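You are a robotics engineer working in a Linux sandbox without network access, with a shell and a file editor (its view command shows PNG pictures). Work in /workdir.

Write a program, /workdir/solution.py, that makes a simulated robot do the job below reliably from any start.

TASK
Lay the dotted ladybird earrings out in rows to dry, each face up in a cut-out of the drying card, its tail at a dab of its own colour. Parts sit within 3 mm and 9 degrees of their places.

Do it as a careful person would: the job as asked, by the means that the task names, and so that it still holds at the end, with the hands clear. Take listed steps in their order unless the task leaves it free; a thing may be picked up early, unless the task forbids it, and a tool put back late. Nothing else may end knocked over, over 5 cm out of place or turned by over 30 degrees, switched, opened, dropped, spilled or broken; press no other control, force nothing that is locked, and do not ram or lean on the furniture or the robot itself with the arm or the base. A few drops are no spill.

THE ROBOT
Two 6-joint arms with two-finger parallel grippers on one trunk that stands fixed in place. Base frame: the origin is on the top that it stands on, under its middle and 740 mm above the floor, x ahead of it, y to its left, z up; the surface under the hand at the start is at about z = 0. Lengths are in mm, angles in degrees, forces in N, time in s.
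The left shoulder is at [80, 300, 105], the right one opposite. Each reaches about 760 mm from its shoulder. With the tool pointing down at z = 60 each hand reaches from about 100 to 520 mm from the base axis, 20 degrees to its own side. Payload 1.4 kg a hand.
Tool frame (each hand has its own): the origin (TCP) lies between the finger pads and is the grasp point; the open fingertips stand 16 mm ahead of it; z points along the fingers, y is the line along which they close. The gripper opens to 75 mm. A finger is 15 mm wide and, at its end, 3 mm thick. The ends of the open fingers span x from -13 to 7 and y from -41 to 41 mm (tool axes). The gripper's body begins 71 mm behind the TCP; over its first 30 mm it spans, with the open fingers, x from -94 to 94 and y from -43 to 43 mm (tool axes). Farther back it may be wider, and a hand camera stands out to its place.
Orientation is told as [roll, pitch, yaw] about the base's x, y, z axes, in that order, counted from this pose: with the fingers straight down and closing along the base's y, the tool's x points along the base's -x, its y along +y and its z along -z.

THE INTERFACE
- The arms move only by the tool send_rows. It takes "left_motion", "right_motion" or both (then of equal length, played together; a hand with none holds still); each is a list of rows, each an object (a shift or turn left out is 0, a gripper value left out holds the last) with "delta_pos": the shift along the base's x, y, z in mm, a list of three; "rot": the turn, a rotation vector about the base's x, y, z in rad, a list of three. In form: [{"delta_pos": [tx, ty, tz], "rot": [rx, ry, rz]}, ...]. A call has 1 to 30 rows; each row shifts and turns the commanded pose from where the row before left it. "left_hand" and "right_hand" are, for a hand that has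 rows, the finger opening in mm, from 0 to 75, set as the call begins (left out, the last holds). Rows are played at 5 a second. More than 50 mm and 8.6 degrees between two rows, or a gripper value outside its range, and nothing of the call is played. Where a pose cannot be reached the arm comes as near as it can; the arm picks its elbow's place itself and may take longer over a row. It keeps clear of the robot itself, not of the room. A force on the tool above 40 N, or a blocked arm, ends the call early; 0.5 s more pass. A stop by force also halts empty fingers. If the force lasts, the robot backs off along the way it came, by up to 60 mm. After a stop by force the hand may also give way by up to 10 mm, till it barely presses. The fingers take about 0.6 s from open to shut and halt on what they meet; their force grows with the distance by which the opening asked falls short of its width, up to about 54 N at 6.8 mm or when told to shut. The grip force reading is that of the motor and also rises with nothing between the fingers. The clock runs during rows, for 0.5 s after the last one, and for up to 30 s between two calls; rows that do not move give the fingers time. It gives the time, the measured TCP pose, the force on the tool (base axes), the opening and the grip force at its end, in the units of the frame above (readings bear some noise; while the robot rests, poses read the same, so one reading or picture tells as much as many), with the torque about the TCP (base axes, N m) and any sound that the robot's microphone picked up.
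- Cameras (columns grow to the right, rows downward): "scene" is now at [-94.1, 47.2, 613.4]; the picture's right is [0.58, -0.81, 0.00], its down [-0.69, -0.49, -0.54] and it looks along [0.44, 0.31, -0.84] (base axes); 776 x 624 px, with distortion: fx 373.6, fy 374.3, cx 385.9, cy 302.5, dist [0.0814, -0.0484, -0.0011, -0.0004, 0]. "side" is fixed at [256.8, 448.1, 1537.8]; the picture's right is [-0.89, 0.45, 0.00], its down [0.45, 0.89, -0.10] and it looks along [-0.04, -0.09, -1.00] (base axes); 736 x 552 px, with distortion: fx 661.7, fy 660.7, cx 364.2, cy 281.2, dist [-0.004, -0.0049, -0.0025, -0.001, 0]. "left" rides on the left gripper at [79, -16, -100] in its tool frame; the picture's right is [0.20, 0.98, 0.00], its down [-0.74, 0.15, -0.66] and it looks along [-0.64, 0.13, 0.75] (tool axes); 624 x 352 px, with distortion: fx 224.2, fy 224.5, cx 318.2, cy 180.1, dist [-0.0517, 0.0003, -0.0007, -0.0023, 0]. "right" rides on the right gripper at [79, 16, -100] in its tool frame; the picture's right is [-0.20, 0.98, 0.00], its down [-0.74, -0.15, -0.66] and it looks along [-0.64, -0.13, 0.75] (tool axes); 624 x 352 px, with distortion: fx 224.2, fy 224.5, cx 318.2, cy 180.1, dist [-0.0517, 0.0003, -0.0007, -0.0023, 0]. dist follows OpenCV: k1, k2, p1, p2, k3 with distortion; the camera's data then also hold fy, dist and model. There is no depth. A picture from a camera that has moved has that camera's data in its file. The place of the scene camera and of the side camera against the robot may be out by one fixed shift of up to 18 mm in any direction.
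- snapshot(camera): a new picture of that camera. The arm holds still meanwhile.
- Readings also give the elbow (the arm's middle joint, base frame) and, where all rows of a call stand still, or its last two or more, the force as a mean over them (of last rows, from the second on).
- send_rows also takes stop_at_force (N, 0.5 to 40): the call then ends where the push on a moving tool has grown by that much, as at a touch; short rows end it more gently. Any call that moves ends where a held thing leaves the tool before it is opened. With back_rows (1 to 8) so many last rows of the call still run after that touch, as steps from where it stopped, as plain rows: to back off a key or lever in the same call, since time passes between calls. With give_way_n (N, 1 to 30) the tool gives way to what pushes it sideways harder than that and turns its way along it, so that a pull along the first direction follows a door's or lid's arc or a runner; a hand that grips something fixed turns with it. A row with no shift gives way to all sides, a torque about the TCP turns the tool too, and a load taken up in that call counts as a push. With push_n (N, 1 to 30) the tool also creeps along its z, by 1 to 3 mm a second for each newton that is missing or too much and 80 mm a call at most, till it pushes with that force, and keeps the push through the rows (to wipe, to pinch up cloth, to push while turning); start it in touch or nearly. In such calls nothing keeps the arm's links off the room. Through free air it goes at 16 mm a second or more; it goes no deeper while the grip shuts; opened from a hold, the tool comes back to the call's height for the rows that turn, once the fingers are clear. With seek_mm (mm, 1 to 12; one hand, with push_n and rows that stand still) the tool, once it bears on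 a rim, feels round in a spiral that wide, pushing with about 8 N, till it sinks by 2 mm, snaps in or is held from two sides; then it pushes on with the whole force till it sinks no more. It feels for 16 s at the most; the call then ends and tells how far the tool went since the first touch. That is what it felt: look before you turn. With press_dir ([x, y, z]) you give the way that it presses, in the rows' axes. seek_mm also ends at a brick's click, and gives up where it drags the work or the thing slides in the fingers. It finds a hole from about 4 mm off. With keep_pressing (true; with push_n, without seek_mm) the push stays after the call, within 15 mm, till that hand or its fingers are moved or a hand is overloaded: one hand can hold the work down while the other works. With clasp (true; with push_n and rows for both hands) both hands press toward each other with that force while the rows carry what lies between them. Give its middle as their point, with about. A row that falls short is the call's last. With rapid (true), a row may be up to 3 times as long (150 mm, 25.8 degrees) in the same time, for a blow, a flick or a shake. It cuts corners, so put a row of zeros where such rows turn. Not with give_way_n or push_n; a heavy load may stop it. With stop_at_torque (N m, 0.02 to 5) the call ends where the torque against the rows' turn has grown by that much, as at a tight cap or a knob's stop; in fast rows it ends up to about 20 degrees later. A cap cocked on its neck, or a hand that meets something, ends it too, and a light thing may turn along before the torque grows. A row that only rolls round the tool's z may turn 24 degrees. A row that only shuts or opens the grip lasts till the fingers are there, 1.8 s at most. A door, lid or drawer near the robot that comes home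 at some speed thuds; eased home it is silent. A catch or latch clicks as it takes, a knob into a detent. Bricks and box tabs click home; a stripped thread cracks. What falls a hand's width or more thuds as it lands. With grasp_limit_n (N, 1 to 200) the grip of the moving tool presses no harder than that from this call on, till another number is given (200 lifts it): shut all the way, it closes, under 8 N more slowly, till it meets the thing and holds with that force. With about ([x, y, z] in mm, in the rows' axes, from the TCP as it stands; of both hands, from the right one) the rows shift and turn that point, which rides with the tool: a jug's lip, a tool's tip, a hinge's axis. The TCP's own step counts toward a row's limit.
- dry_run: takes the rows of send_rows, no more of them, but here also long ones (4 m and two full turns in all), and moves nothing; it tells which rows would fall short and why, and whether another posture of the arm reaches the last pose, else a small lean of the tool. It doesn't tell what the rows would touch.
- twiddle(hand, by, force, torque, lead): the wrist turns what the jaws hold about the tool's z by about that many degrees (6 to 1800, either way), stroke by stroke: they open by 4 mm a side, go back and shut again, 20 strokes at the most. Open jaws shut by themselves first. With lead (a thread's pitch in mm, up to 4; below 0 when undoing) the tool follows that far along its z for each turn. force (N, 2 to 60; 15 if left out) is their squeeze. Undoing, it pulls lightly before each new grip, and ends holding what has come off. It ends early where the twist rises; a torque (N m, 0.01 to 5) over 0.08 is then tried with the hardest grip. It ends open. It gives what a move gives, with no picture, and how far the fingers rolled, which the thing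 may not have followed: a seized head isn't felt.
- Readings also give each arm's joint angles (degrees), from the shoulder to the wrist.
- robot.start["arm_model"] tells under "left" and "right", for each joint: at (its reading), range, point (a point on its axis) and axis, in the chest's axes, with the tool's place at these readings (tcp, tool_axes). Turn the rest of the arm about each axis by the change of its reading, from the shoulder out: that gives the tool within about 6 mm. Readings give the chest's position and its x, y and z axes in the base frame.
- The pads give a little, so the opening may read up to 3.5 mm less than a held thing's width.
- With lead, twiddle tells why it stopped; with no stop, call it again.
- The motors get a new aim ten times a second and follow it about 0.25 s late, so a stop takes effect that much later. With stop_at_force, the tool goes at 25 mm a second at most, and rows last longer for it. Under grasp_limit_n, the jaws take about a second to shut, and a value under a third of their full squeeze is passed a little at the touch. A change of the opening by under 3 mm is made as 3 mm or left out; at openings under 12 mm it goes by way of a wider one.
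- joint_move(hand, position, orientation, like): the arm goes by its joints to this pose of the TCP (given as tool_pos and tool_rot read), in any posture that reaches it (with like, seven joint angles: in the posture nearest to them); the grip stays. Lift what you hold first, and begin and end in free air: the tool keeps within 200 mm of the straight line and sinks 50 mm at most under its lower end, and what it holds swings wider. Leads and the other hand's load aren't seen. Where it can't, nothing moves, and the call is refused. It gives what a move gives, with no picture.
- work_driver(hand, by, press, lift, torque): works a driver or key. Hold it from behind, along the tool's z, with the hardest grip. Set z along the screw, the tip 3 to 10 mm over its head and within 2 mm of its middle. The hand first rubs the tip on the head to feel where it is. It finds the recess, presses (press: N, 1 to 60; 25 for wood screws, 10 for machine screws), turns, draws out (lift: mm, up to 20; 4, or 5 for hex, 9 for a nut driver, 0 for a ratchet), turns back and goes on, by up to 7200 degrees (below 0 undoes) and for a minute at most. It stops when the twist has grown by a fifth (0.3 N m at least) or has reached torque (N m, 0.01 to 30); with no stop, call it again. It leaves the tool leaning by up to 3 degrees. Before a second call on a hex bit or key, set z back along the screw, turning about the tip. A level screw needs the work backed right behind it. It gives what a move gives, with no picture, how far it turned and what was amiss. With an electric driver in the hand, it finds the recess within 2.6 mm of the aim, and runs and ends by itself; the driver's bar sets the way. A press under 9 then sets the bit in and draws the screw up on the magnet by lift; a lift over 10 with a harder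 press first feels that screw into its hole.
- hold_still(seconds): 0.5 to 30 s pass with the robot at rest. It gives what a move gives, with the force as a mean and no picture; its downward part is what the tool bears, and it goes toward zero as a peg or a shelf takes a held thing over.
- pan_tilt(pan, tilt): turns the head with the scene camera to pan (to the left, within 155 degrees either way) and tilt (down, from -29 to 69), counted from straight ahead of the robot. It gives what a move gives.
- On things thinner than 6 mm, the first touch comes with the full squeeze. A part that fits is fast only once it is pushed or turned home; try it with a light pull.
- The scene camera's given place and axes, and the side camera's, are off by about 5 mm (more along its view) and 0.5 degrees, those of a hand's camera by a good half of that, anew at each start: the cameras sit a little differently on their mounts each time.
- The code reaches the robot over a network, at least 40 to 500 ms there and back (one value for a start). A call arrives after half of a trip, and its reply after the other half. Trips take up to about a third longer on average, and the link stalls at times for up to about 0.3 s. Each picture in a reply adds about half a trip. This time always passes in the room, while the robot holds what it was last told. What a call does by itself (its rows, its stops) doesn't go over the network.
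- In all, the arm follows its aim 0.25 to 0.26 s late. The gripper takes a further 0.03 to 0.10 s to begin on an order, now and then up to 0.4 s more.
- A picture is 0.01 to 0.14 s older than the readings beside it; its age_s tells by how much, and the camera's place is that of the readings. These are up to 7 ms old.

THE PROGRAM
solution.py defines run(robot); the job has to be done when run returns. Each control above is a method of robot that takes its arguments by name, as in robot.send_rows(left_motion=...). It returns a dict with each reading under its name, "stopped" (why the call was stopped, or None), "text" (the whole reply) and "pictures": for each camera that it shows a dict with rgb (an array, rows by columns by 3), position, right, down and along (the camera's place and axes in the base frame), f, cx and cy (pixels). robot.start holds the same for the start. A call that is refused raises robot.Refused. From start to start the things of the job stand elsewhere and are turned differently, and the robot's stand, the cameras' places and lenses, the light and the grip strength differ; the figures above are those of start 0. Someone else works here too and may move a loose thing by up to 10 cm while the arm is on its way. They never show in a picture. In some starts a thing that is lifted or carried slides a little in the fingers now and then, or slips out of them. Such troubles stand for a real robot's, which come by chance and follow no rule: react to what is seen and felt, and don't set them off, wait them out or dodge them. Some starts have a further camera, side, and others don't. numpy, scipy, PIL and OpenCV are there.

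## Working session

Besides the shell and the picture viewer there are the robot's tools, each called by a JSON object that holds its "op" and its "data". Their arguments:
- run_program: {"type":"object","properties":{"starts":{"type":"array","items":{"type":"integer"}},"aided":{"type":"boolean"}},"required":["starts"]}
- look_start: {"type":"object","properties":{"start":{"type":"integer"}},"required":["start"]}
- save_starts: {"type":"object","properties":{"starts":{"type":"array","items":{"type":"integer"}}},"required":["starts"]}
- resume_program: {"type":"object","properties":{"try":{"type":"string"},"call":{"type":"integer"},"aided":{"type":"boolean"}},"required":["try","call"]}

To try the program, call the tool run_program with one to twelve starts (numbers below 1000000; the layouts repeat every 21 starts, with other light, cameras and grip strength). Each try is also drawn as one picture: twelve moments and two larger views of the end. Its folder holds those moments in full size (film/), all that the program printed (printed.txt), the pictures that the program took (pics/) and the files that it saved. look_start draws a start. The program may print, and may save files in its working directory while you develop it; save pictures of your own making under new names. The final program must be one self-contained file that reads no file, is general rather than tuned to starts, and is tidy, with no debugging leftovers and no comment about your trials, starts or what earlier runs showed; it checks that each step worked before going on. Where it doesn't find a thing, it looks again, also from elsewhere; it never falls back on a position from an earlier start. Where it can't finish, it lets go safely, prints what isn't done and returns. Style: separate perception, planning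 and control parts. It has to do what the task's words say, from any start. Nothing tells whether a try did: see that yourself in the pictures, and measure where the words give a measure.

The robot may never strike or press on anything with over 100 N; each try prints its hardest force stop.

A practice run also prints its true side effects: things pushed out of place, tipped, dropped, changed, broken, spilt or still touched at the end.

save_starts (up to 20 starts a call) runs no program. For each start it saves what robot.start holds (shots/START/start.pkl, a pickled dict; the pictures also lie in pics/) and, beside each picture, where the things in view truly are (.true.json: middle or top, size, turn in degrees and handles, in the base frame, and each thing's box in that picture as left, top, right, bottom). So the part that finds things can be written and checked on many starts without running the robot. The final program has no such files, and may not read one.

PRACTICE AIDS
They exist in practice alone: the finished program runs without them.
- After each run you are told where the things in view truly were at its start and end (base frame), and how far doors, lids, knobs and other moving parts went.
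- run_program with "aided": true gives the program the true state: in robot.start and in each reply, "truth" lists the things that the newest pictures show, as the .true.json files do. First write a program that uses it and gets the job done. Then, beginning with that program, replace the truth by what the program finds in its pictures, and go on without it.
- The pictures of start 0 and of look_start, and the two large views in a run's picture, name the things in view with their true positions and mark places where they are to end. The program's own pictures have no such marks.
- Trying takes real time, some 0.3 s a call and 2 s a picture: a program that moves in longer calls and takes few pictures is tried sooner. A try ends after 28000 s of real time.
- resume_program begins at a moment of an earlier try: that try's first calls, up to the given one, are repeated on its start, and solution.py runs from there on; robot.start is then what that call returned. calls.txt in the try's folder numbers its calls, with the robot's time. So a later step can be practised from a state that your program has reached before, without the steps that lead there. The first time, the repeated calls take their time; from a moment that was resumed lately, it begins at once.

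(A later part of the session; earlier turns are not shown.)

```bash
cd /workdir; cat src/20_card.py src/45_scene.py
```

```text
# ======================================================================================
# Perception: the card
# ======================================================================================
# Card frame: origin in the middle of its top face, x from the dabs toward the hooks, z up.

COLOURS = ("red", "yellow", "green", "white")
CARD_HALF = np.array([85.0, 155.0])
CARD_TOP = 10.3
SLOT_DEPTH = 2.25
SLOT_TAILS = np.array([(x, 36.0 * (3.5 - i), 0.0) for x in (25.0, -53.0) for i in range(8)])
SLOT_WIDE, SLOT_NARROW = (24.0, 10.05), (46.0, 7.05)     # where each part ends, its half width
DABS = SLOT_TAILS + (-7.3, 0.0, 0.5)


def card_edges():
    """Points on the card's edges, their normals toward the top face, and their slot (or -1)."""
    rows = []
    (step, wide), (end, narrow) = SLOT_WIDE, SLOT_NARROW
    for slot, (x, y, _) in enumerate(SLOT_TAILS):
        for side in (-1, 1):
            for part in (0.12, 0.37, 0.63, 0.88):
                rows.append((x + step * part, y + side * wide, 0, side, slot))
                rows.append((x + step + (end - step) * part, y + side * narrow, 0, side, slot))
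            for part in (0.25, 0.7):
                rows.append((x, y + side * part * wide, -1, 0, slot))
                rows.append((x + end, y + side * part * narrow, 1, 0, slot))
    for side in (-1, 1):
        rows += [(side * CARD_HALF[0], y, -side, 0, -1) for y in np.linspace(-149, 149, 50)]
        rows += [(x, side * CARD_HALF[1], 0, -side, -1) for x in np.linspace(-79, 79, 28)]
    rows = np.array(rows, float)
    zeros = np.zeros(len(rows))
    return np.c_[rows[:, :2], zeros], np.c_[rows[:, 2:4], zeros], rows[:, 4].astype(int)


EDGE_POINTS, EDGE_NORMALS, EDGE_SLOTS = card_edges()


def warmth(rgb):
    """Red over blue, from -1 to 1: high on the card, whatever its shade."""
    return (rgb[..., 0] - rgb[..., 2]) / (rgb[..., 0] + rgb[..., 2] + 12.0)


@dataclass
class CardFit:
    seen: np.ndarray          # the card's pose in the camera's frame
    share: float              # share of the edge points in view that were found
    count: int


def find_edges(picture, image, seen, reach, keep):
    """The strongest rise within reach pixels across each of the kept edge points."""
    points, normals = EDGE_POINTS[keep], EDGE_NORMALS[keep]
    at = picture.pixels(apply(seen, points))
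    along = picture.pixels(apply(seen, points + np.cross(normals, (0, 0, 0.5)))) - at
    across = np.c_[along[:, 1], -along[:, 0]] / (np.linalg.norm(along, axis=1)[:, None] + 1e-9)
    outward = ((picture.pixels(apply(seen, points + 0.5 * normals)) - at) * across).sum(1)
    across *= np.sign(outward)[:, None]
    steps = np.arange(-reach - 1, reach + 1.01, 0.25)
    profile = sample(image, at[:, None] + steps[None, :, None] * across[:, None])
    rise = profile[:, 8:] - profile[:, :-8]
    best = rise.argmax(1)
    rows, peak = np.arange(len(best)), np.clip(best, 2, rise.shape[1] - 3)
    before, top, after = (rise[rows, peak + k] for k in (-2, 0, 2))
    shift = steps[peak + 4] + 0.25 * (before - after) / np.minimum(before - 2 * top + after, -1e-6)
    found = (best == peak) & (top > 3 + 0.12 * np.abs(profile).max(1)) & (np.abs(shift) < reach)
    return points[found], (at + shift[:, None] * across)[found], across[found]


def fit_card(picture, seen, reaches=(6, 4, 2.5, 2)):
    """Refine the card's pose in the camera's frame on its edges; None if too few are found."""
    image = cv2.GaussianBlur(picture.rgb[..., 0] - picture.rgb[..., 2], (0, 0), 0.6)
    prior = np.diag([1 / 8.0] * 3 + [1 / rad(3)] * 3)
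    for reach in reaches:
        points = apply(seen, EDGE_POINTS)
        keep = picture.shows(points, reach + 2)
        if keep.sum() < 40:
            return None
        points, edge, across = find_edges(picture, image, seen, reach, keep)
        if len(points) < 30:
            return None
        weights = np.ones(len(points))
        for _ in range(5):
            trials = seen @ step_pose(np.vstack([np.zeros(6), np.diag([1e-2] * 3 + [1e-4] * 3)]))
            errors = ((picture.pixels(apply(trials, points)) - edge) * across).sum(-1)
            jacobian = ((errors[1:] - errors[0]).T / ([1e-2] * 3 + [1e-4] * 3))
            weights = 1 / (1 + (errors[0] / (reach / 6)) ** 2)
            weight = (jacobian.T * weights) @ jacobian
            seen = seen @ step_pose(-np.linalg.solve(weight + prior ** 2, (jacobian.T * weights) @ errors[0]))
    count = int((np.abs(errors[0]) < 0.7).sum())
    return CardFit(seen, count / keep.sum(), count)


def card_template(scale, size):
    """What the card adds to card_clues, as weights; the middle of the image is its middle."""
    x, y = (np.indices((size, size))[::-1] - (size - 1) / 2) * scale

    def box(x0, x1, y0, half):
        return (x > x0) & (x < x1) & (np.abs(y - y0) < half)

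    face = box(-CARD_HALF[0], CARD_HALF[0], 0, CARD_HALF[1])
    border = box(-CARD_HALF[0] - 12, CARD_HALF[0] + 12, 0, CARD_HALF[1] + 12) & ~face
    slots, dabs = np.zeros_like(face), np.zeros_like(face)
    for (tail, middle, _), dab in zip(SLOT_TAILS, DABS):
        for end, half in (SLOT_WIDE, SLOT_NARROW):
            slots |= box(tail, tail + end, middle, half)
        dabs |= np.hypot(x - dab[0], y - dab[1]) < 5
    top = face & ~slots & ~dabs
    return np.dstack([0.4 * top - 1.0 * border, 0.4 * top - 1.0 * slots, 3.0 * dabs - 0.1 * top]).astype(np.float32)


def card_clues(top):
    """Per cell of a top view: how brown it is, how much lighter than its surroundings, how dab-like."""
    view, valid, scale = 128 * top.rgb, top.valid, top.scale
    brown = np.clip((warmth(view) - 0.12) / 0.15, 0, 1) * (view[..., 1] > view[..., 2])
    light = np.log(view[..., 0] + 8)
    lighter = np.clip((light - cv2.GaussianBlur(light, (0, 0), 14 / scale)) / 0.25, -1, 1)
    hue = view / (view.sum(-1, keepdims=True) + 24)
    card_hue = np.median(hue[brown > 0.9], 0) if (brown > 0.9).any() else hue.mean((0, 1))
    odd = np.clip(np.linalg.norm(hue - card_hue, axis=-1) / 0.15, 0, 1) * (view.max(-1) > 50)
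    among_brown = np.clip(2 * cv2.GaussianBlur(brown, (0, 0), 12 / scale) - 0.5, 0, 1)
    return (np.dstack([brown, lighter * among_brown, odd * among_brown]) * valid[..., None]).astype(np.float32)


def search_card(pictures, middle, half, yaws):
    """The card's pose that best explains the pictures, within half of middle and among yaws."""
    scale, size = 2.5, 153
    clues = card_clues(TopView(pictures, middle, np.asarray(half) + scale * (size - 1) / 2, scale, CARD_TOP))
    template, best = card_template(scale, size), (-np.inf, None)
    for yaw in yaws:
        turn = cv2.getRotationMatrix2D(((size - 1) / 2,) * 2, -np.degrees(yaw), 1.0)
        scores = cv2.matchTemplate(clues, cv2.warpAffine(template, turn, (size, size)), cv2.TM_CCORR)
        _, score, _, at = cv2.minMaxLoc(scores)
        if score > best[0]:
            best = (score, flat_pose(*(np.asarray(middle) - half + scale * np.array(at)), yaw, CARD_TOP))
    return best[1]


DAB_TINTS = np.array([(0.1, -1.0, -1.0), (0.32, 0.36, -0.6), (-0.75, 0.1, -0.77), (0.38, 0.62, 0.93)])


def read_dabs(picture, seen):
    """Each dab's index in COLOURS, judged against the card beside it; -1 where it can't be told."""
    ring = 2.2 * axis_turn(2, np.arange(6) * np.pi / 3)[:, :, 0]
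    offsets = np.vstack([ring, [(0, 0, 0), (0, 12, 0), (0, -12, 0), (-9, 0, 0)]])
    points = apply(seen, (DABS[:, None] + offsets).reshape(-1, 3))
    clear = picture.shows(points)
    colours = sample(picture.rgb, picture.pixels(points)).reshape(len(DABS), -1, 3)
    tint = np.log((np.median(colours[:, :7], 1) + 4) / (np.median(colours[:, 7:], 1) + 4))
    misses = np.linalg.norm(tint[:, None] - DAB_TINTS, axis=-1)
    sure = clear.reshape(len(DABS), -1).all(1) & (misses.min(1) < 0.65 * np.linalg.norm(tint, axis=1))
    return np.where(sure, misses.argmin(1), -1)


def dab_votes(picture, seen, dabs):
    """How many dabs show the colour known for them, less twice those that show another."""
    read = read_dabs(picture, seen)
    both = (read >= 0) & (dabs >= 0)
    return int((read == dabs)[both].sum() - 2 * (read != dabs)[both].sum())


def settle_card(picture, seen, dabs):
    """Fit the card from a rough pose that may be out by whole cut-outs."""
    reaches = (10, 8, 6, 4, 2.5, 2)
    first = fit_card(picture, seen, reaches)
    if first is None:
        return None
    shifts = [(78.0 * row, 36.0 * column, 0.0) for row in (-1, 0, 1) for column in range(-4, 5)]
    poses = [first.seen @ pose(place=shift) for shift in sorted(shifts, key=np.linalg.norm)]
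    poses.sort(key=lambda m: -dab_votes(picture, m, dabs))
    fits = [fit for fit in (fit_card(picture, m, reaches[2:]) for m in poses[:4]) if fit]
    return max(fits, default=None,
               key=lambda fit: fit.share + 0.02 * dab_votes(picture, fit.seen, dabs))


# ======================================================================================
# Perception: what is known of the scene
# ======================================================================================

SEATS = pose(place=SLOT_TAILS + (12.15, 0.0, -SLOT_DEPTH))
SEAT_PLAY = np.array([2.0, 2.0, rad(4)])
NECK = np.array([14.0, 0.0, HOOK_HEIGHT])
NECK_PLAY = 0.85              # the neck lies higher than this where the hook rests on the card's top


@dataclass(eq=False)
class Earring:
    """An earring that isn't seated yet."""
    place: np.ndarray
    colour: int
    checked: bool = False     # whether a hand's camera has shown how it lies
    handled: int = 0


class Scene:
    """The card, the earrings and the room, kept up to date from pictures."""

    def __init__(self):
        self.card = self.room = self.unseen = None
        self.head = HeadModel()
        self.votes = np.zeros((len(DABS), len(COLOURS)))
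        self.filled = np.zeros(len(DABS), bool)
        self.sightings = [[] for _ in DABS]   # for each cut-out: slopes of sight, and where the neck seemed to lie
        self.loose, self.false_spots, self.neutrals = [], [], {}

    @property
    def dabs(self):
        return np.where(self.votes.any(1), self.votes.argmax(1), -1)

    @property
    def seated(self):
        return self.card @ SEATS[self.filled]

    def open_slots(self, colour):
        return np.flatnonzero((self.dabs == colour) & ~self.filled)

    def from_card(self, points):
        return to_box(apply(inverse(self.card), np.atleast_2d(points))[..., :2], CARD_HALF)

    def resting(self, m):
        """The level pose on the table or on the card below this pose."""
        return levelled(m, CARD_TOP if self.from_card(m[:3, 3])[0] < 0 else 0.0)

    def others(self, earring=None):
        """The poses of all known earrings but this one."""
        return np.array([other.place for other in self.loose if other is not earring]
                        + list(self.seated)).reshape(-1, 4, 4)

    def count_dabs(self, picture, seen):
        read = read_dabs(picture, seen)
        shown = np.flatnonzero((read >= 0) & ~self.filled)
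        self.votes[shown, read[shown]] += 1

    def balance(self, picture, camera):
        """Set the picture's neutral colour from the bare table in it, else from the camera's last picture."""
        colour = table_colour(picture, self.card)
        if colour is not None:
            self.neutrals[camera] = colour
        picture.neutral = self.neutrals.get(camera, picture.neutral)

    def find_card(self, pictures):
        """Search scene pictures of the whole table for the card; returns whether it was found."""
        rough = search_card(pictures, (280.0, 0.0), (220.0, 620.0), rad(np.arange(0, 360, 4)))
        fits = [(settle_card(with_domes(picture, rough @ SEATS[self.filled]), inverse(picture.pose) @ rough, self.dabs),
                 picture) for picture in pictures]
        fits = sorted(((fit, picture) for fit, picture in fits if fit and fit.count > 120 and fit.share > 0.5),
                      key=lambda entry: -entry[0].count)
        if not fits:
            return False
        fit, picture = fits[0]
        if self.card is None:
            self.head.calibrate([(each.read_pose, other.seen) for other, each in fits
                                 if apart(each.pose @ other.seen, picture.pose @ fit.seen) < 30])
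        card = levelled(self.head.camera(picture.read_pose) @ fit.seen, CARD_TOP)
        if self.card is None or not same_place(card, self.card):
            self.card = card
        self.count_dabs(picture, fit.seen)
        return True

    def survey(self, pictures, extra):
        """Map the room and list the earrings from scene pictures; the extra ones only add earrings."""
        for picture in [*pictures, *extra]:
            picture.pose = self.head.camera(picture.read_pose)
        tops = [TopView(group, TABLE_MIDDLE, TABLE_HALF, 2.5, 3.0) for group in (pictures, extra) if group]
        spots = [spot for top in tops for spot in find_spots(top) if lies_on_table(top, spot[0])]
        eye = np.mean([each.pose[:3, 3] for each in pictures], 0)
        self.room = Room(tops[0], eye, self.card, [place for place, _ in spots])
        self.unseen = ~np.any([ndimage.binary_erosion(top.valid, iterations=4) for top in tops], 0)
        self.add_spots(spots)

    def add_spots(self, spots):
        """List the spots on the table that no known earring accounts for."""
        for place, colour in spots:
            here = flat_pose(*place[:2], 0.0)
            listed = np.array([*self.others(), *self.false_spots]).reshape(-1, 4, 4)
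            if self.room.is_table(place) and self.from_card(place)[0] > 4 and np.all(apart(listed, here) > 20):
                self.loose.append(Earring(here, int(colour)))

    def trusted(self, picture, fit):
        return (fit is not None and fit.count > 70 and fit.share > 0.5
                and dab_votes(picture, fit.seen, self.dabs) >= 2)

    def sight_card(self, picture, search):
        """The card's pose in the frame of a hand's camera whose own pose is only roughly known, or None."""
        card = self.card
        if search:
            card = search_card([picture], card[:2, 3], (60.0, 60.0), yaw_of(card) + rad(np.arange(-10, 11, 2)))
        fit = settle_card(with_domes(picture, self.seated), inverse(picture.pose) @ card, self.dabs)
        if not self.trusted(picture, fit) or fit.count < 130:
            return None
        self.count_dabs(picture, fit.seen)
        return fit.seen

    def track_card(self, picture, held=None):
        """The card's pose as a hand's picture shows it near its last place; None if it isn't there."""
        picture = with_domes(picture, [*self.seated] + ([] if held is None else [held]))
        seen = inverse(picture.pose) @ self.card
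        fit = fit_card(picture, seen, (8, 6, 4, 2.5, 2))
        if not self.trusted(picture, fit):
            fit = settle_card(picture, seen, self.dabs)
            if not self.trusted(picture, fit):
                return None
        self.card = levelled(picture.pose @ fit.seen, CARD_TOP)
        return picture.pose @ fit.seen

    def unlisted(self, picture, middle, spare=None):
        """Yield the fits of the earrings in a hand's picture that aren't listed, or are the spare one;
        those nearest to middle, a pose, come first."""
        top = TopView([picture], middle[:2, 3], (140.0, 140.0), 2.0, middle[2, 3] + 5)
        known = [*self.others(spare), *self.card @ pose(place=DABS)]
        guesses = [(self.resting(pose(place=place)), colour) for place, colour in find_spots(top)
                   if self.room.is_table(place) and apart(np.array(known), pose(place=place)).min() > 9]
        if spare is not None:
            guesses.append((spare.place, spare.colour))
        for guess, colour in sorted(guesses, key=lambda entry: apart(entry[0], middle))[:8]:
            fit = fit_lying(picture, guess, colour, 6)
            if fit and np.all(apart(self.others(spare), picture.pose @ fit.seen) > 12):
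                yield fit

    def find_earring(self, picture, earring):
        """Bring an earring's pose up to date from a hand's picture; returns whether it was found."""
        earring.checked = False
        for fit in self.unlisted(picture, earring.place, earring):
            place = self.resting(picture.pose @ fit.seen)
            if fit.colour == earring.colour or apart(place, earring.place) < 15:
                earring.place, earring.colour, earring.checked = place, fit.colour, True
                break
        return earring.checked

    def scan(self, picture, place):
        """List the earrings that a hand's picture shows round a place."""
        for fit in self.unlisted(picture, self.resting(pose(place=place))):
            self.loose.append(Earring(self.resting(picture.pose @ fit.seen), fit.colour))

    def reopen(self, slot):
        """Count a cut-out as open, and have it looked at for what may lie there."""
        self.filled[slot] = False
        self.loose.append(Earring(self.resting(self.card @ SEATS[slot]), self.dabs[slot]))

    def slot_under(self, earring):
        """The open cut-out of its colour in or on which an earring lies, or None."""
        return next((slot for slot in self.open_slots(earring.colour)
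                     if apart(self.card @ SEATS[slot], earring.place) < 8), None)

    def is_seated(self, picture, card, slot):
        """Whether a picture, which shows the card at this pose, and the earlier ones of a cut-out
        show an earring lying right down in it."""
        seat = card @ SEATS[slot]
        fit = fit_lying(picture, seat, self.dabs[slot], 4, rad(np.arange(-10, 11, 5)))
        if fit is None:
            return False
        camera = inverse(seat) @ picture.pose
        lying, slope = camera @ fit.seen, sight_slope(camera, NECK)
        if np.all(np.abs(slope) < (0.9, 0.45)):
            self.sightings[slot].append(np.r_[slope, apply(lying, NECK[None])[0, :2]])
        return np.all(np.abs(pose_step(lying)[[0, 1, 5]]) < SEAT_PLAY) and self.parallax(slot)[1] < NECK_PLAY

    def parallax(self, slot):
        """How unlike the views of a cut-out have been, and how far above its floor they put the earring's neck."""
        sightings = np.reshape(self.sightings[slot] or np.zeros(4), (-1, 4))
        slopes, places = np.split(sightings - sightings.mean(0), 2, 1)
        spread = np.linalg.norm(slopes)
        return spread, (slopes * places).sum() / max(spread, 0.3) ** 2

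    def new_slope(self, slot):
        """A slope of sight along a cut-out, from the end that it has been seen from least."""
        return self.card[:2, 0] * (-0.45 if sum(each[0] for each in self.sightings[slot]) > 0 else 0.45)


def same_place(a, b, shift=8.0, turn=rad(2.5)):
    return apart(a, b) < shift and abs(wrapped(yaw_of(a) - yaw_of(b))) < turn


def fit_held(picture, mount, held, colour):
    """Refine a held earring's pose in the tool frame; None if it doesn't show there."""
    seen = inverse(mount) @ held
    fit = EarringView(picture, seen, colour).refine(seen, (3, 1, 0, 0, 0, rad(8)))
    return mount @ fit.seen if fit.sound else None
```

```bash
cd /workdir; cat src/30_earring.py src/40_model.py; cat dev/trace.py dev/build.sh dev/ed.py
```

```text
# ======================================================================================
# Perception: the earrings
# ======================================================================================
# Earring frame: origin in the middle of the body's underside, x toward the hook, z up.

DOME_MIDDLE, DOME_HALF = np.array([0.0, 0.0, 4.5]), np.array([10.2, 8.3, 5.0])
RIM_HALF = np.array([11.0, 9.0])
MARKS = ((-5.7, 2.95, 1.3, 1.3), (-1.47, 5.15, 1.3, 1.25), (3.1, 3.55, 1.3, 1.3),   # x, |y| and half axes:
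         (8.4, 0.0, 2.0, 3.9), (-3.0, 0.0, 9.0, 0.3))                               # dots, head and seam
HOOK_CORNERS = np.array([(11.1, 2.5), (15.0, 5.0), (29.2, 4.9), (32.05, 2.1)])
HOOK_HEIGHT = 0.6


def dome_points(step=0.9, blur=0.55):
    """Points on the dome, and how much paint, rather than black, shows round each."""
    x, y = np.meshgrid(np.arange(-12, 12.01, 0.1), np.arange(-9.9, 9.91, 0.1))
    black = np.any([np.hypot((x - mx) / a, (np.abs(y) - my) / b) < 1 for mx, my, a, b in MARKS], 0)
    paint = ndimage.gaussian_filter(1.0 - black, 10 * blur)
    x, y, paint = (grid[::round(10 * step), ::round(10 * step)] for grid in (x, y, paint))
    out = np.hypot(x / DOME_HALF[0], y / DOME_HALF[1])
    inside = out < 0.95
    return np.c_[x[inside], y[inside], DOME_MIDDLE[2] + DOME_HALF[2] * np.sqrt(1 - out[inside] ** 2)], paint[inside]


def hook_points():
    """Points along the wire loop."""
    corners = HOOK_CORNERS
    parts = ((0, (0.5,)), (1, np.linspace(0.05, 0.95, 8)), (2, (0.3, 0.7)))
    half = [corners[i] + part * (corners[i + 1] - corners[i]) for i, along in parts for part in along]
    half += [corners[3] * (1, part) for part in (0.25, 0.75)]
    return np.array([(x, side * y, HOOK_HEIGHT) for x, y in half for side in (-1, 1)])


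DOME, DOME_PAINT = dome_points()
HOOK = hook_points()
RIM = np.array([(*RIM_HALF * (np.cos(angle), np.sin(angle)), 3.6) for angle in np.arange(32) * np.pi / 16])
PAINT_CHANNELS = np.float32([(1.0, -0.3, -0.3), (0.5, 0.5, -0.5), (-0.3, 1.0, -0.3), (0.3, 0.35, 0.35)])
PAINT_HUES = np.float32([(0.67, 0.17, 0.16), (0.5, 0.4, 0.1), (0.27, 0.53, 0.2), (0.33, 0.33, 0.34)])
GOLD_HUE = np.float32([0.45, 0.32, 0.23])


def hue_of(rgb):
    return (rgb + 0.02) / (rgb + 0.02).sum(-1, keepdims=True)


def behind_dome(points, eye, size=0.98):
    """Whether the dome stands between the eye and these points (earring frame)."""
    start, way = (points - DOME_MIDDLE) / DOME_HALF, (eye[..., None, :] - points) / DOME_HALF
    nearest = np.maximum(-(start * way).sum(-1) / (way * way).sum(-1), 0)
    return np.linalg.norm(start + nearest[..., None] * way, axis=-1) < size


def with_domes(picture, poses):
    """The picture, with what lies behind earrings at these poses counted as hidden."""
    frames = [inverse(m) @ picture.pose for m in poses]
    covered = copy(picture)
    covered.hidden = lambda points: np.any(
        [picture.hidden(points)] + [behind_dome(apply(m, points), m[:3, 3], 1.2) for m in frames], 0)
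    return covered


@dataclass
class EarringFit:
    seen: np.ndarray          # the earring's pose in the camera's frame
    colour: int               # the colour that its paint comes nearest to
    pattern: float            # how well dots, seam and head match, up to 1
    score: float              # the same with what outline and hook add

    @property
    def sound(self):
        """Whether this is an earring, seen from its face."""
        return self.pattern > 0.45 and self.score > 0.92


class EarringView:
    """The part of a picture round an earring of some colour, as evidence for its parts."""

    ZOOM = 3
    WEIGHTS = (1.0, 0.4, 0.5)
    STEPS = np.r_[[0.1] * 3, [0.005] * 3]

    def __init__(self, picture, seen, colour):
        self.picture = picture
        middle = apply(seen, DOME_MIDDLE[None])
        self.scale = self.ZOOM * picture.focal[0] / middle[0, 2]
        reach = int(55 * self.scale / self.ZOOM)
        at = np.clip(picture.pixels(middle)[0], 0, np.array(picture.rgb.shape[1::-1]) - 1).astype(int)
        self.corner = np.maximum(at - reach, 0)
        crop = picture.rgb[self.corner[1]:at[1] + reach, self.corner[0]:at[0] + reach] / np.float32(picture.neutral)
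        rgb = np.maximum(cv2.resize(crop, None, fx=self.ZOOM, fy=self.ZOOM, interpolation=cv2.INTER_CUBIC), 0)
        self.marks = np.maximum(self.blurred(rgb @ PAINT_CHANNELS[colour], 0.3), 0) + 0.01
        hue = hue_of(self.blurred(rgb, 0.4))
        to_paint, to_gold = (np.linalg.norm(hue - other, axis=-1) for other in (PAINT_HUES[colour], GOLD_HUE))
        self.paint = 2 * to_gold / (to_paint + to_gold)
        light = np.log(self.blurred(rgb, 0.25) + 0.12)
        wire = np.tanh(np.maximum(self.ridges(light[..., 0] - light[..., 2], 1.5) / 0.2,
                                  self.ridges(light[..., 0], 1.2) / 0.4))
        self.wire, self.wide_wire = 1.3 * self.blurred(wire, 0.4), 1.9 * self.blurred(wire, 0.9)

    def blurred(self, image, width):
        return cv2.GaussianBlur(image, (0, 0), width * self.scale)

    def ridges(self, image, radius):
        return cv2.morphologyEx(image, cv2.MORPH_TOPHAT, disk(radius * self.scale))

    def visible(self, seen):
        """The points of dome, rim and hook that show at this pose, and the dome's pattern at its points."""
        eye = inverse(seen)[:3, 3]
        normals = (DOME - DOME_MIDDLE) / DOME_HALF ** 2
        facing = normals @ eye / np.linalg.norm(normals, axis=1) / np.linalg.norm(eye)
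        shown = self.picture.shows(apply(seen, np.vstack([DOME, RIM, HOOK])))
        dome, rim, hook = np.split(shown, np.cumsum([len(DOME), len(RIM)]))
        dome &= facing > 0.2
        hook &= ~behind_dome(HOOK + (0, 0, 0.4), eye, 1.05)
        rim &= ~behind_dome(RIM, eye, 1.05)
        return DOME[dome], RIM[rim], HOOK[hook], DOME_PAINT[dome], facing[dome]

    def evidence(self, seen, steps, visible, rough=False):
        """How clearly pattern, outline and hook show at the poses that these small steps lead to."""
        dome, rim, hook, paint, facing = visible
        if len(dome) < 40 or len(rim) < 4:
            return np.zeros((len(steps), 3))
        trials = seen @ step_pose(np.vstack([np.zeros(6), np.diag(self.STEPS)]))
        uv = (self.picture.pixels(apply(trials, np.vstack([dome, rim, hook]))) - self.corner + 0.5) * self.ZOOM - 0.5
        uv = np.float32(uv[0] + np.tensordot(steps / self.STEPS, uv[1:] - uv[0], 1))
        on_dome, on_rim, on_hook = np.split(uv, np.cumsum([len(dome), len(rim)]), 1)

        def look_up(image, at):
            return cv2.remap(image, np.ascontiguousarray(at), None, cv2.INTER_LINEAR, borderMode=cv2.BORDER_REPLICATE)

        x, y, z = (dome / DOME_HALF).T
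        weights = np.sqrt(facing / facing.sum())
        shading = np.linalg.qr(weights[:, None] * np.c_[np.ones(len(x)), x, y, z, x * x, x * y])[0]
        marks = look_up(self.marks, on_dome)
        marks = weights * np.log(np.vstack([paint, marks / marks.mean(1, keepdims=True)]) + 0.5)
        marks -= marks @ shading @ shading.T
        pattern = marks[1:] @ marks[0] / np.sqrt((marks[0] @ marks[0]) * ((marks[1:] ** 2).sum(1) + 0.03 ** 2))
        inner = facing * (paint > 0.9)
        outline = look_up(self.paint, on_dome) @ inner / inner.sum() - look_up(self.paint, on_rim).mean(1)
        wire = look_up(self.wide_wire if rough else self.wire, on_hook).sum(1) if len(hook) else np.zeros(len(steps))
        return np.c_[pattern, outline, wire / max(len(hook), 14)]

    def search(self, seen, reach, yaws):
        """The best poses, with unlike yaws, among shifts up to reach in the earring's own plane."""
        shifts = np.arange(-reach, reach + 0.1, 1.0)
        steps = np.array([(x, y, 0, 0, 0, 0) for x in shifts for y in shifts if np.hypot(x, y) < reach + 1])
        found = []
        for yaw in yaws:
            turned = seen @ flat_pose(0, 0, yaw)
            scores = self.evidence(turned, steps, self.visible(turned), True) @ self.WEIGHTS
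            found.append((scores.max(), yaw, turned @ step_pose(steps[scores.argmax()])))
        best = []
        for _, yaw, m in sorted(found, key=lambda entry: -entry[0]):
            if all(abs(wrapped(yaw - other)) > rad(20) for other, _ in best):
                best.append((yaw, m))
        return [m for _, m in best[:2]]

    def refine(self, seen, spread):
        """Climb to the best pose; spread says how freely each of its six numbers may change."""
        rng, spread = np.random.default_rng(0), np.asarray(spread, float)
        visible, mean = self.visible(seen), np.zeros(6)
        cover = np.diag(np.minimum(spread, [0.8] * 3 + [rad(3)] * 3) ** 2)
        for _ in range(10):
            steps = rng.multivariate_normal(mean, cover, 200)
            scores = self.evidence(seen @ step_pose(mean), steps - mean, visible) @ self.WEIGHTS
            scores -= 0.004 * ((steps / np.maximum(spread, 1e-6)) ** 2).sum(1)
            best = steps[np.argsort(-scores)[:30]]
            cover = (best - mean).T @ (best - mean) / len(best)
            mean = best.mean(0)
        return self.judge(seen @ step_pose(mean))

    def judge(self, seen):
        visible = self.visible(seen)
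        evidence = self.evidence(seen, np.zeros((1, 6)), visible)[0]
        points = visible[0] if len(visible[0]) else DOME
        rgb = np.median(sample(self.picture.rgb, self.picture.pixels(apply(seen, points))), 0)
        colour = np.linalg.norm(hue_of(rgb / self.picture.neutral) - PAINT_HUES, axis=1).argmin()
        return EarringFit(seen, int(colour), evidence[0], evidence @ self.WEIGHTS)


def fit_lying(picture, guess, colour, reach=5, yaws=rad(np.arange(0, 360, 6))):
    """Fit an earring that lies flat and face up near guess, a level pose.

    None if none shows there, or if the place is seen too nearly edge on.
    """
    seen = inverse(picture.pose) @ guess
    eye = inverse(seen)[:3, 3]
    if eye[2] < 0.37 * np.linalg.norm(eye) or not picture.inside(picture.pixels(apply(seen, DOME_MIDDLE[None])), 8)[0]:
        return None
    view = EarringView(picture, seen, colour)
    fits = [view.refine(start, (5, 5, 0, 0, 0, rad(20))) for start in view.search(seen, reach, yaws)]
    return max((fit for fit in fits if fit.sound and fit.colour == colour),
               key=lambda fit: fit.score, default=None)


# ======================================================================================
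# Perception: where the hands and the cameras truly are
# ======================================================================================

def read_tool(reading, hand):
    turn = Rotation.from_euler("xyz", reading[hand + "_tool_rot"], degrees=True).as_matrix()
    return pose(turn @ TOOL_DOWN, reading[hand + "_tool_pos"])


class HeadModel:
    """The scene camera's pose, corrected for its seat and height so that its pictures agree."""

    SPREAD = np.r_[5, 5, 8, rad([0.5] * 3), 10]
    VIEW_NOISE = np.r_[1.0, 1.0, 1.5, rad([0.3, 0.3, 0.15])]

    def __init__(self):
        self.numbers = np.zeros(7)

    def camera(self, read_pose):
        return raised(read_pose @ step_pose(self.numbers[:6]), self.numbers[6])

    def calibrate(self, views):
        """Fit the numbers to views of the card, each (the camera's pose as read, the card as seen)."""
        read, seen = (np.array(part) for part in zip(*views))
        first = levelled(read[0] @ seen[0], CARD_TOP)

        def residuals(x):
            self.numbers = self.SPREAD * x[:7]
            misses = pose_step(inverse(first @ flat_pose(*x[7:])) @ self.camera(read) @ seen)
            return np.r_[x[:7], (misses / self.VIEW_NOISE).ravel()]

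        residuals(least_squares(residuals, np.zeros(10), loss="soft_l1", f_scale=2.0, max_nfev=30).x)


class ArmModel:
    """The true poses of one hand and its camera, from the joints as read and as commanded.

    Its numbers: the joints' zero offsets, their wind-up under the motors' pull, their sag
    under the hand's weight, the place and lean of the stand, and the camera's seat.
    "True" means true to the table as the scene camera shows it.
    """

    OFFSET, WIND_UP, SAG, STAND, SEAT = np.split(np.arange(28), [6, 12, 17, 22])
    USUAL = np.r_[np.zeros(6), 0.45, 0.075, 0.09, 0.16, 0.12, 0.11,
                  rad([0.0015, 0.0011, 0.0057, 0.0057, 0.0057]), np.zeros(11)]
    SPREAD = np.r_[rad([2, 1, 1, 3, 3, 3]), 0.15, 0.04, 0.04, 0.06, 0.06, 0.06,
                   rad([0.001, 0.001, 0.003, 0.003, 0.003]), 14, 14, 3, rad([0.7, 0.7]),
                   [2.5] * 3, rad([0.25] * 3)]
    VIEW_NOISE = np.r_[[0.5] * 3, rad([0.1] * 3)]
    HAND_MIDDLE = np.array([-40.0, 0.0, -100.0])

    def __init__(self, start, hand):
        self.kinematics = Kinematics(start, hand)
        self.read_mount = inverse(read_tool(start, hand)) @ Picture(start["pictures"][hand]).read_pose
        self.adopt(self.USUAL)

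    def adopt(self, numbers):
        self.numbers = numbers
        self.mount = self.read_mount @ step_pose(numbers[self.SEAT])
        foot = pose(place=self.kinematics.base * (1, 1, 0))
        self.stand = foot @ step_pose(np.r_[numbers[self.STAND], 0]) @ inverse(foot)

    def links(self, read, command):
        """The joints' angles behind their springs."""
        return read - self.numbers[self.WIND_UP] * (command - read)

    def levers(self, links):
        """The lever of the hand's weight about each joint but the first."""
        upper, fore, wrist, tool = self.kinematics.frames(links)
        middle = apply(tool, self.HAND_MIDDLE[None])[..., 0, :]
        centre = apply(tool, -WRIST_TO_TCP[None])[..., 0, :]
        axes = [(frame[..., :3, 3], frame[..., :3, 1]) for frame in (upper, fore, wrist)]
        axes += [(centre, wrist[..., :3, 0]), (centre, tool[..., :3, 2])]
        return np.stack([np.cross(middle - point, axis)[..., 2] for point, axis in axes], -1)

    def true_joints(self, links):
        joints = links + self.numbers[self.OFFSET]
        joints[..., 1:] += self.numbers[self.SAG] * self.levers(links)
        return joints

    def tool(self, links):
        return self.stand @ self.kinematics.tool(self.true_joints(links))

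    def solve(self, tool):
        """The links' angles for true tool poses."""
        wanted = self.kinematics.joints(inverse(self.stand) @ tool)
        links = wanted - self.numbers[self.OFFSET]
        for _ in range(2):
            links = links + wanted - self.true_joints(links)
        return links

    def calibrate(self, views, card, fingertips=None):
        """Fit the numbers to views of the card, each (read, command, the card as seen), and to the
        fingertips as seen; returns the root mean square miss of each view, in noise units."""
        read, command, seen = (np.array(part) for part in zip(*views))

        def misses():
            told = card @ inverse(self.mount @ seen)
            return pose_step(inverse(self.tool(self.links(read, command))) @ told) / self.VIEW_NOISE

        def residuals(x):
            self.adopt(self.USUAL + self.SPREAD * x)
            tips = [] if fingertips is None else (apply(self.mount, fingertips[None])[0] - TIP) / 0.25
            return np.r_[x, tips, misses().ravel()]

        residuals(least_squares(residuals, (self.numbers - self.USUAL) / self.SPREAD,
                                loss="soft_l1", f_scale=2.0, max_nfev=20, ftol=1e-3).x)
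        return np.sqrt(np.mean(misses() ** 2, 1))


# ---- development only ----
import pickle, time, traceback
np.set_printoptions(suppress=True, linewidth=190, precision=2)
LOG, TR, T0, ST = [], open("trace.txt", "w"), time.time(), dict(call=0, pic=0, t=0, depth=0, truth=None, job=None)
KK = np.array([1, 1, 1, 57.3, 57.3, 57.3])
def tr(*a):
    print("%4d p%3d %5.0fs" % (ST["call"], ST["pic"], ST["t"]), " " * ST["depth"], *a, file=TR, flush=True)
def fp(m): return "(%.0f %.0f %.0f %.0f°)" % (*m[:3, 3], np.degrees(yaw_of(m)))
def show(x):
    if isinstance(x, Arm): return x.hand
    if isinstance(x, Earring): return "%s%s%s h%d" % (COLOURS[x.colour], fp(x.place), "c" * x.checked, x.handled)
    if isinstance(x, EarringFit): return "fit p%.2f s%.2f c%d" % (x.pattern, x.score, x.colour)
    if isinstance(x, Transfer):
        m = x.grasp[:3, :3] @ TOOL_DOWN
        return "T[%s %s(%.0f,%.0f) cost %.1f slot %s spot %s]" % (x.arm.hand, "DRAG" if x.dragged else "g", np.degrees(np.arctan2(-m[0, 1], m[1, 1])), np.degrees(np.arctan2(-m[2, 0], m[2, 2])), x.cost, x.slot, x.spot is not None and fp(x.spot))
    if isinstance(x, np.ndarray) and x.shape == (4, 4): return fp(x)
    if isinstance(x, Picture): return "pic"
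    if isinstance(x, float): return "%.2f" % x
    if isinstance(x, Exception): return repr(x)
    if isinstance(x, (list, tuple)) and len(x) < 6: return "[" + ",".join(show(y) for y in x) + "]"
    return str(x)[:60] if not callable(x) else "fn"
def wrap(owner, name, before=True, after=False):
    f = getattr(owner, name) if owner else globals()[name]
    def g(*a, **k):
        args = a[1:] if owner else a
        if before: tr(name, *map(show, args))
        ST["depth"] += 1; t = time.process_time()
        try: r = f(*a, **k)
        except Exception as e:
            tr("!", name, repr(e)); raise
        finally: ST["depth"] -= 1
        if after: tr(name, "->", show(r), "%.1fs" % (time.process_time() - t))
        return r
    if owner: setattr(owner, name, g)
    else: globals()[name] = g
for n in "survey inspect pick drag seat put_down empty_hand search check_card calibrate lay_out look_round".split(): wrap(Job, n)
wrap(Planner, "transfer", False, True)
_is = Scene.is_seated
def is_(self, p, card, slot):
    r = _is(self, p, card, slot); tr("is_seated ->", r, "slot", slot, "par %.2f %.2f" % self.parallax(slot), np.array(self.sightings[slot][-1:])); return r
Scene.is_seated = is_
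_scan = Scene.scan
def scan(self, p, place):
    n = len(self.loose); _scan(self, p, place); tr("scan", place.round(), [show(e) for e in self.loose[n:]])
Scene.scan = scan
_fe = Scene.find_earring
def fe(self, p, e):
    t = time.process_time(); r = _fe(self, p, e); tr("find_earring ->", r, show(e), "%.1fs" % (time.process_time() - t)); return r
Scene.find_earring = fe
_settle = Arm.settle
def settle(self, aim, tol, tries):
    ms = []
    def aim2():
        grip, goal = aim(); ms.append(self.miss(self.links, grip, goal)); return grip, goal
    try: return _settle(self, aim2, tol, tries)
    finally:
        LOG.append(("settle", ST["call"], ms))
        if ms: tr("settle", len(ms) - 1, ms[0] * KK, ms[-1] * KK)
Arm.settle = settle
_held = fit_held
def fit_held(p, mount, held, colour):
    r = _held(p, mount, held, colour); d = None if r is None else pose_step(inverse(held) @ r) * KK
    LOG.append(("held", ST["pic"], held, r))
    if d is None or abs(d[:2]).max() > .6 or abs(d[5]) > 2: tr("held change", d)
    return r
_cal = ArmModel.calibrate
def cal(self, views, card, tips=None):
    r = _cal(self, views, card, tips)
    if tips is not None: tr("cal", r, (self.numbers - self.USUAL) / self.SPREAD); LOG.append(("cal", ST["pic"], views, card, tips, self.numbers))
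    return r
ArmModel.calibrate = cal
_sv = Scene.survey
def sv(self, pics, extra):
    _sv(self, pics, extra); tr("card", fp(self.card), "dabs", "".join("rygw?"[d] for d in self.dabs), "walls", np.array(self.room.walls), "loose", len(self.loose), " ".join("%s%.0f,%.0f" % ("rygw"[e.colour], *e.place[:2, 3]) for e in self.loose))
Scene.survey = sv
_bal = Scene.balance
def bal(self, p, cam):
    _bal(self, p, cam); job = ST["job"]
    LOG.append(("pic", ST["pic"], dict(call=ST["call"], cam=cam, pose=p.pose, read_pose=p.read_pose, neutral=p.neutral, focal=p.focal, centre=p.centre, dist=p.dist, card=self.card, filled=self.filled.copy(), votes=self.votes.copy(), head=self.head.numbers,
        loose=[(e.place, e.colour, e.checked, e.handled) for e in self.loose], truth=ST["truth"],
        arms=[dict(read=a.read, command=a.command, numbers=a.model.numbers, held=a.held, opening=a.opening, parked=a.parked, calibrated=a.calibrated) for a in job.arms])))
Scene.balance = bal
_init = Job.__init__
def init(self, robot): ST["job"] = self; _init(self, robot)
Job.__init__ = init
CAP = 1200
class Proxy:
    def __init__(self, robot): self.robot, self.start, self.Refused = robot, robot.start, robot.Refused; ST["truth"] = robot.start.get("truth")
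    def __getattr__(self, name):
        def call(**k):
            if ST["call"] > CAP: raise KeyboardInterrupt("cap")
            r = getattr(self.robot, name)(**k); ST["call"] += 1; ST["t"] = r.get("t", ST["t"])
            if r.get("pictures"): ST["pic"] += 1; ST["truth"] = r.get("truth")
            if r.get("stopped") or "out of reach" in r["text"] or "fall short" in r["text"]: tr("REPLY", name, r["text"] if name == "dry_run" else (r.get("stopped"), [l for l in r["text"].split("\n") if "force" in l or "reach" in l]))
            if name == "send_rows": LOG.append(("move", ST["call"], {a: b for a, b in r.items() if a not in ("text", "truth", "pictures")}, [a.command for a in ST["job"].arms]))
            if "sound" in r["text"] or "heard" in r["text"]: tr("SOUND", [l for l in r["text"].split("\n") if "sound" in l or "heard" in l])
            return r
        return call
_run = run
def run(robot):
    LOG.append(("start", robot.start))
    try: _run(Proxy(robot))
    except BaseException: tr(traceback.format_exc()); print(traceback.format_exc()[-400:] if ST["call"] <= CAP else "CAP")
    finally:
        pickle.dump(LOG, open("log.pkl", "wb")); t = open("trace.txt").read()
        print("calls", ST["call"], "pics", ST["pic"], "real %.0f s" % (time.time() - T0), "cpu %.0f" % time.process_time(), {k: t.count(" " + k + " ") for k in ("pick", "drag", "seat", "put_down", "empty_hand", "search", "calibrate")})
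#!/bin/bash
# usage: build.sh [extra files]  -> solution.py
cd /workdir; cat src/[0-8]*.py "$@" > solution.py; python3 -m py_compile solution.py && wc -l solution.py
def edit(p,pairs):
    p='/workdir/src/'+p;s=open(p).read()
    for a,b in pairs:
        if isinstance(a,tuple):
            i=s.index(a[0]);j=s.index(a[1],i) if a[1] else len(s);s=s[:i]+b+s[j:]
        else:
            assert s.count(a)==1,(p,a,s.count(a));s=s.replace(a,b)
    open(p,'w').write(s)
```

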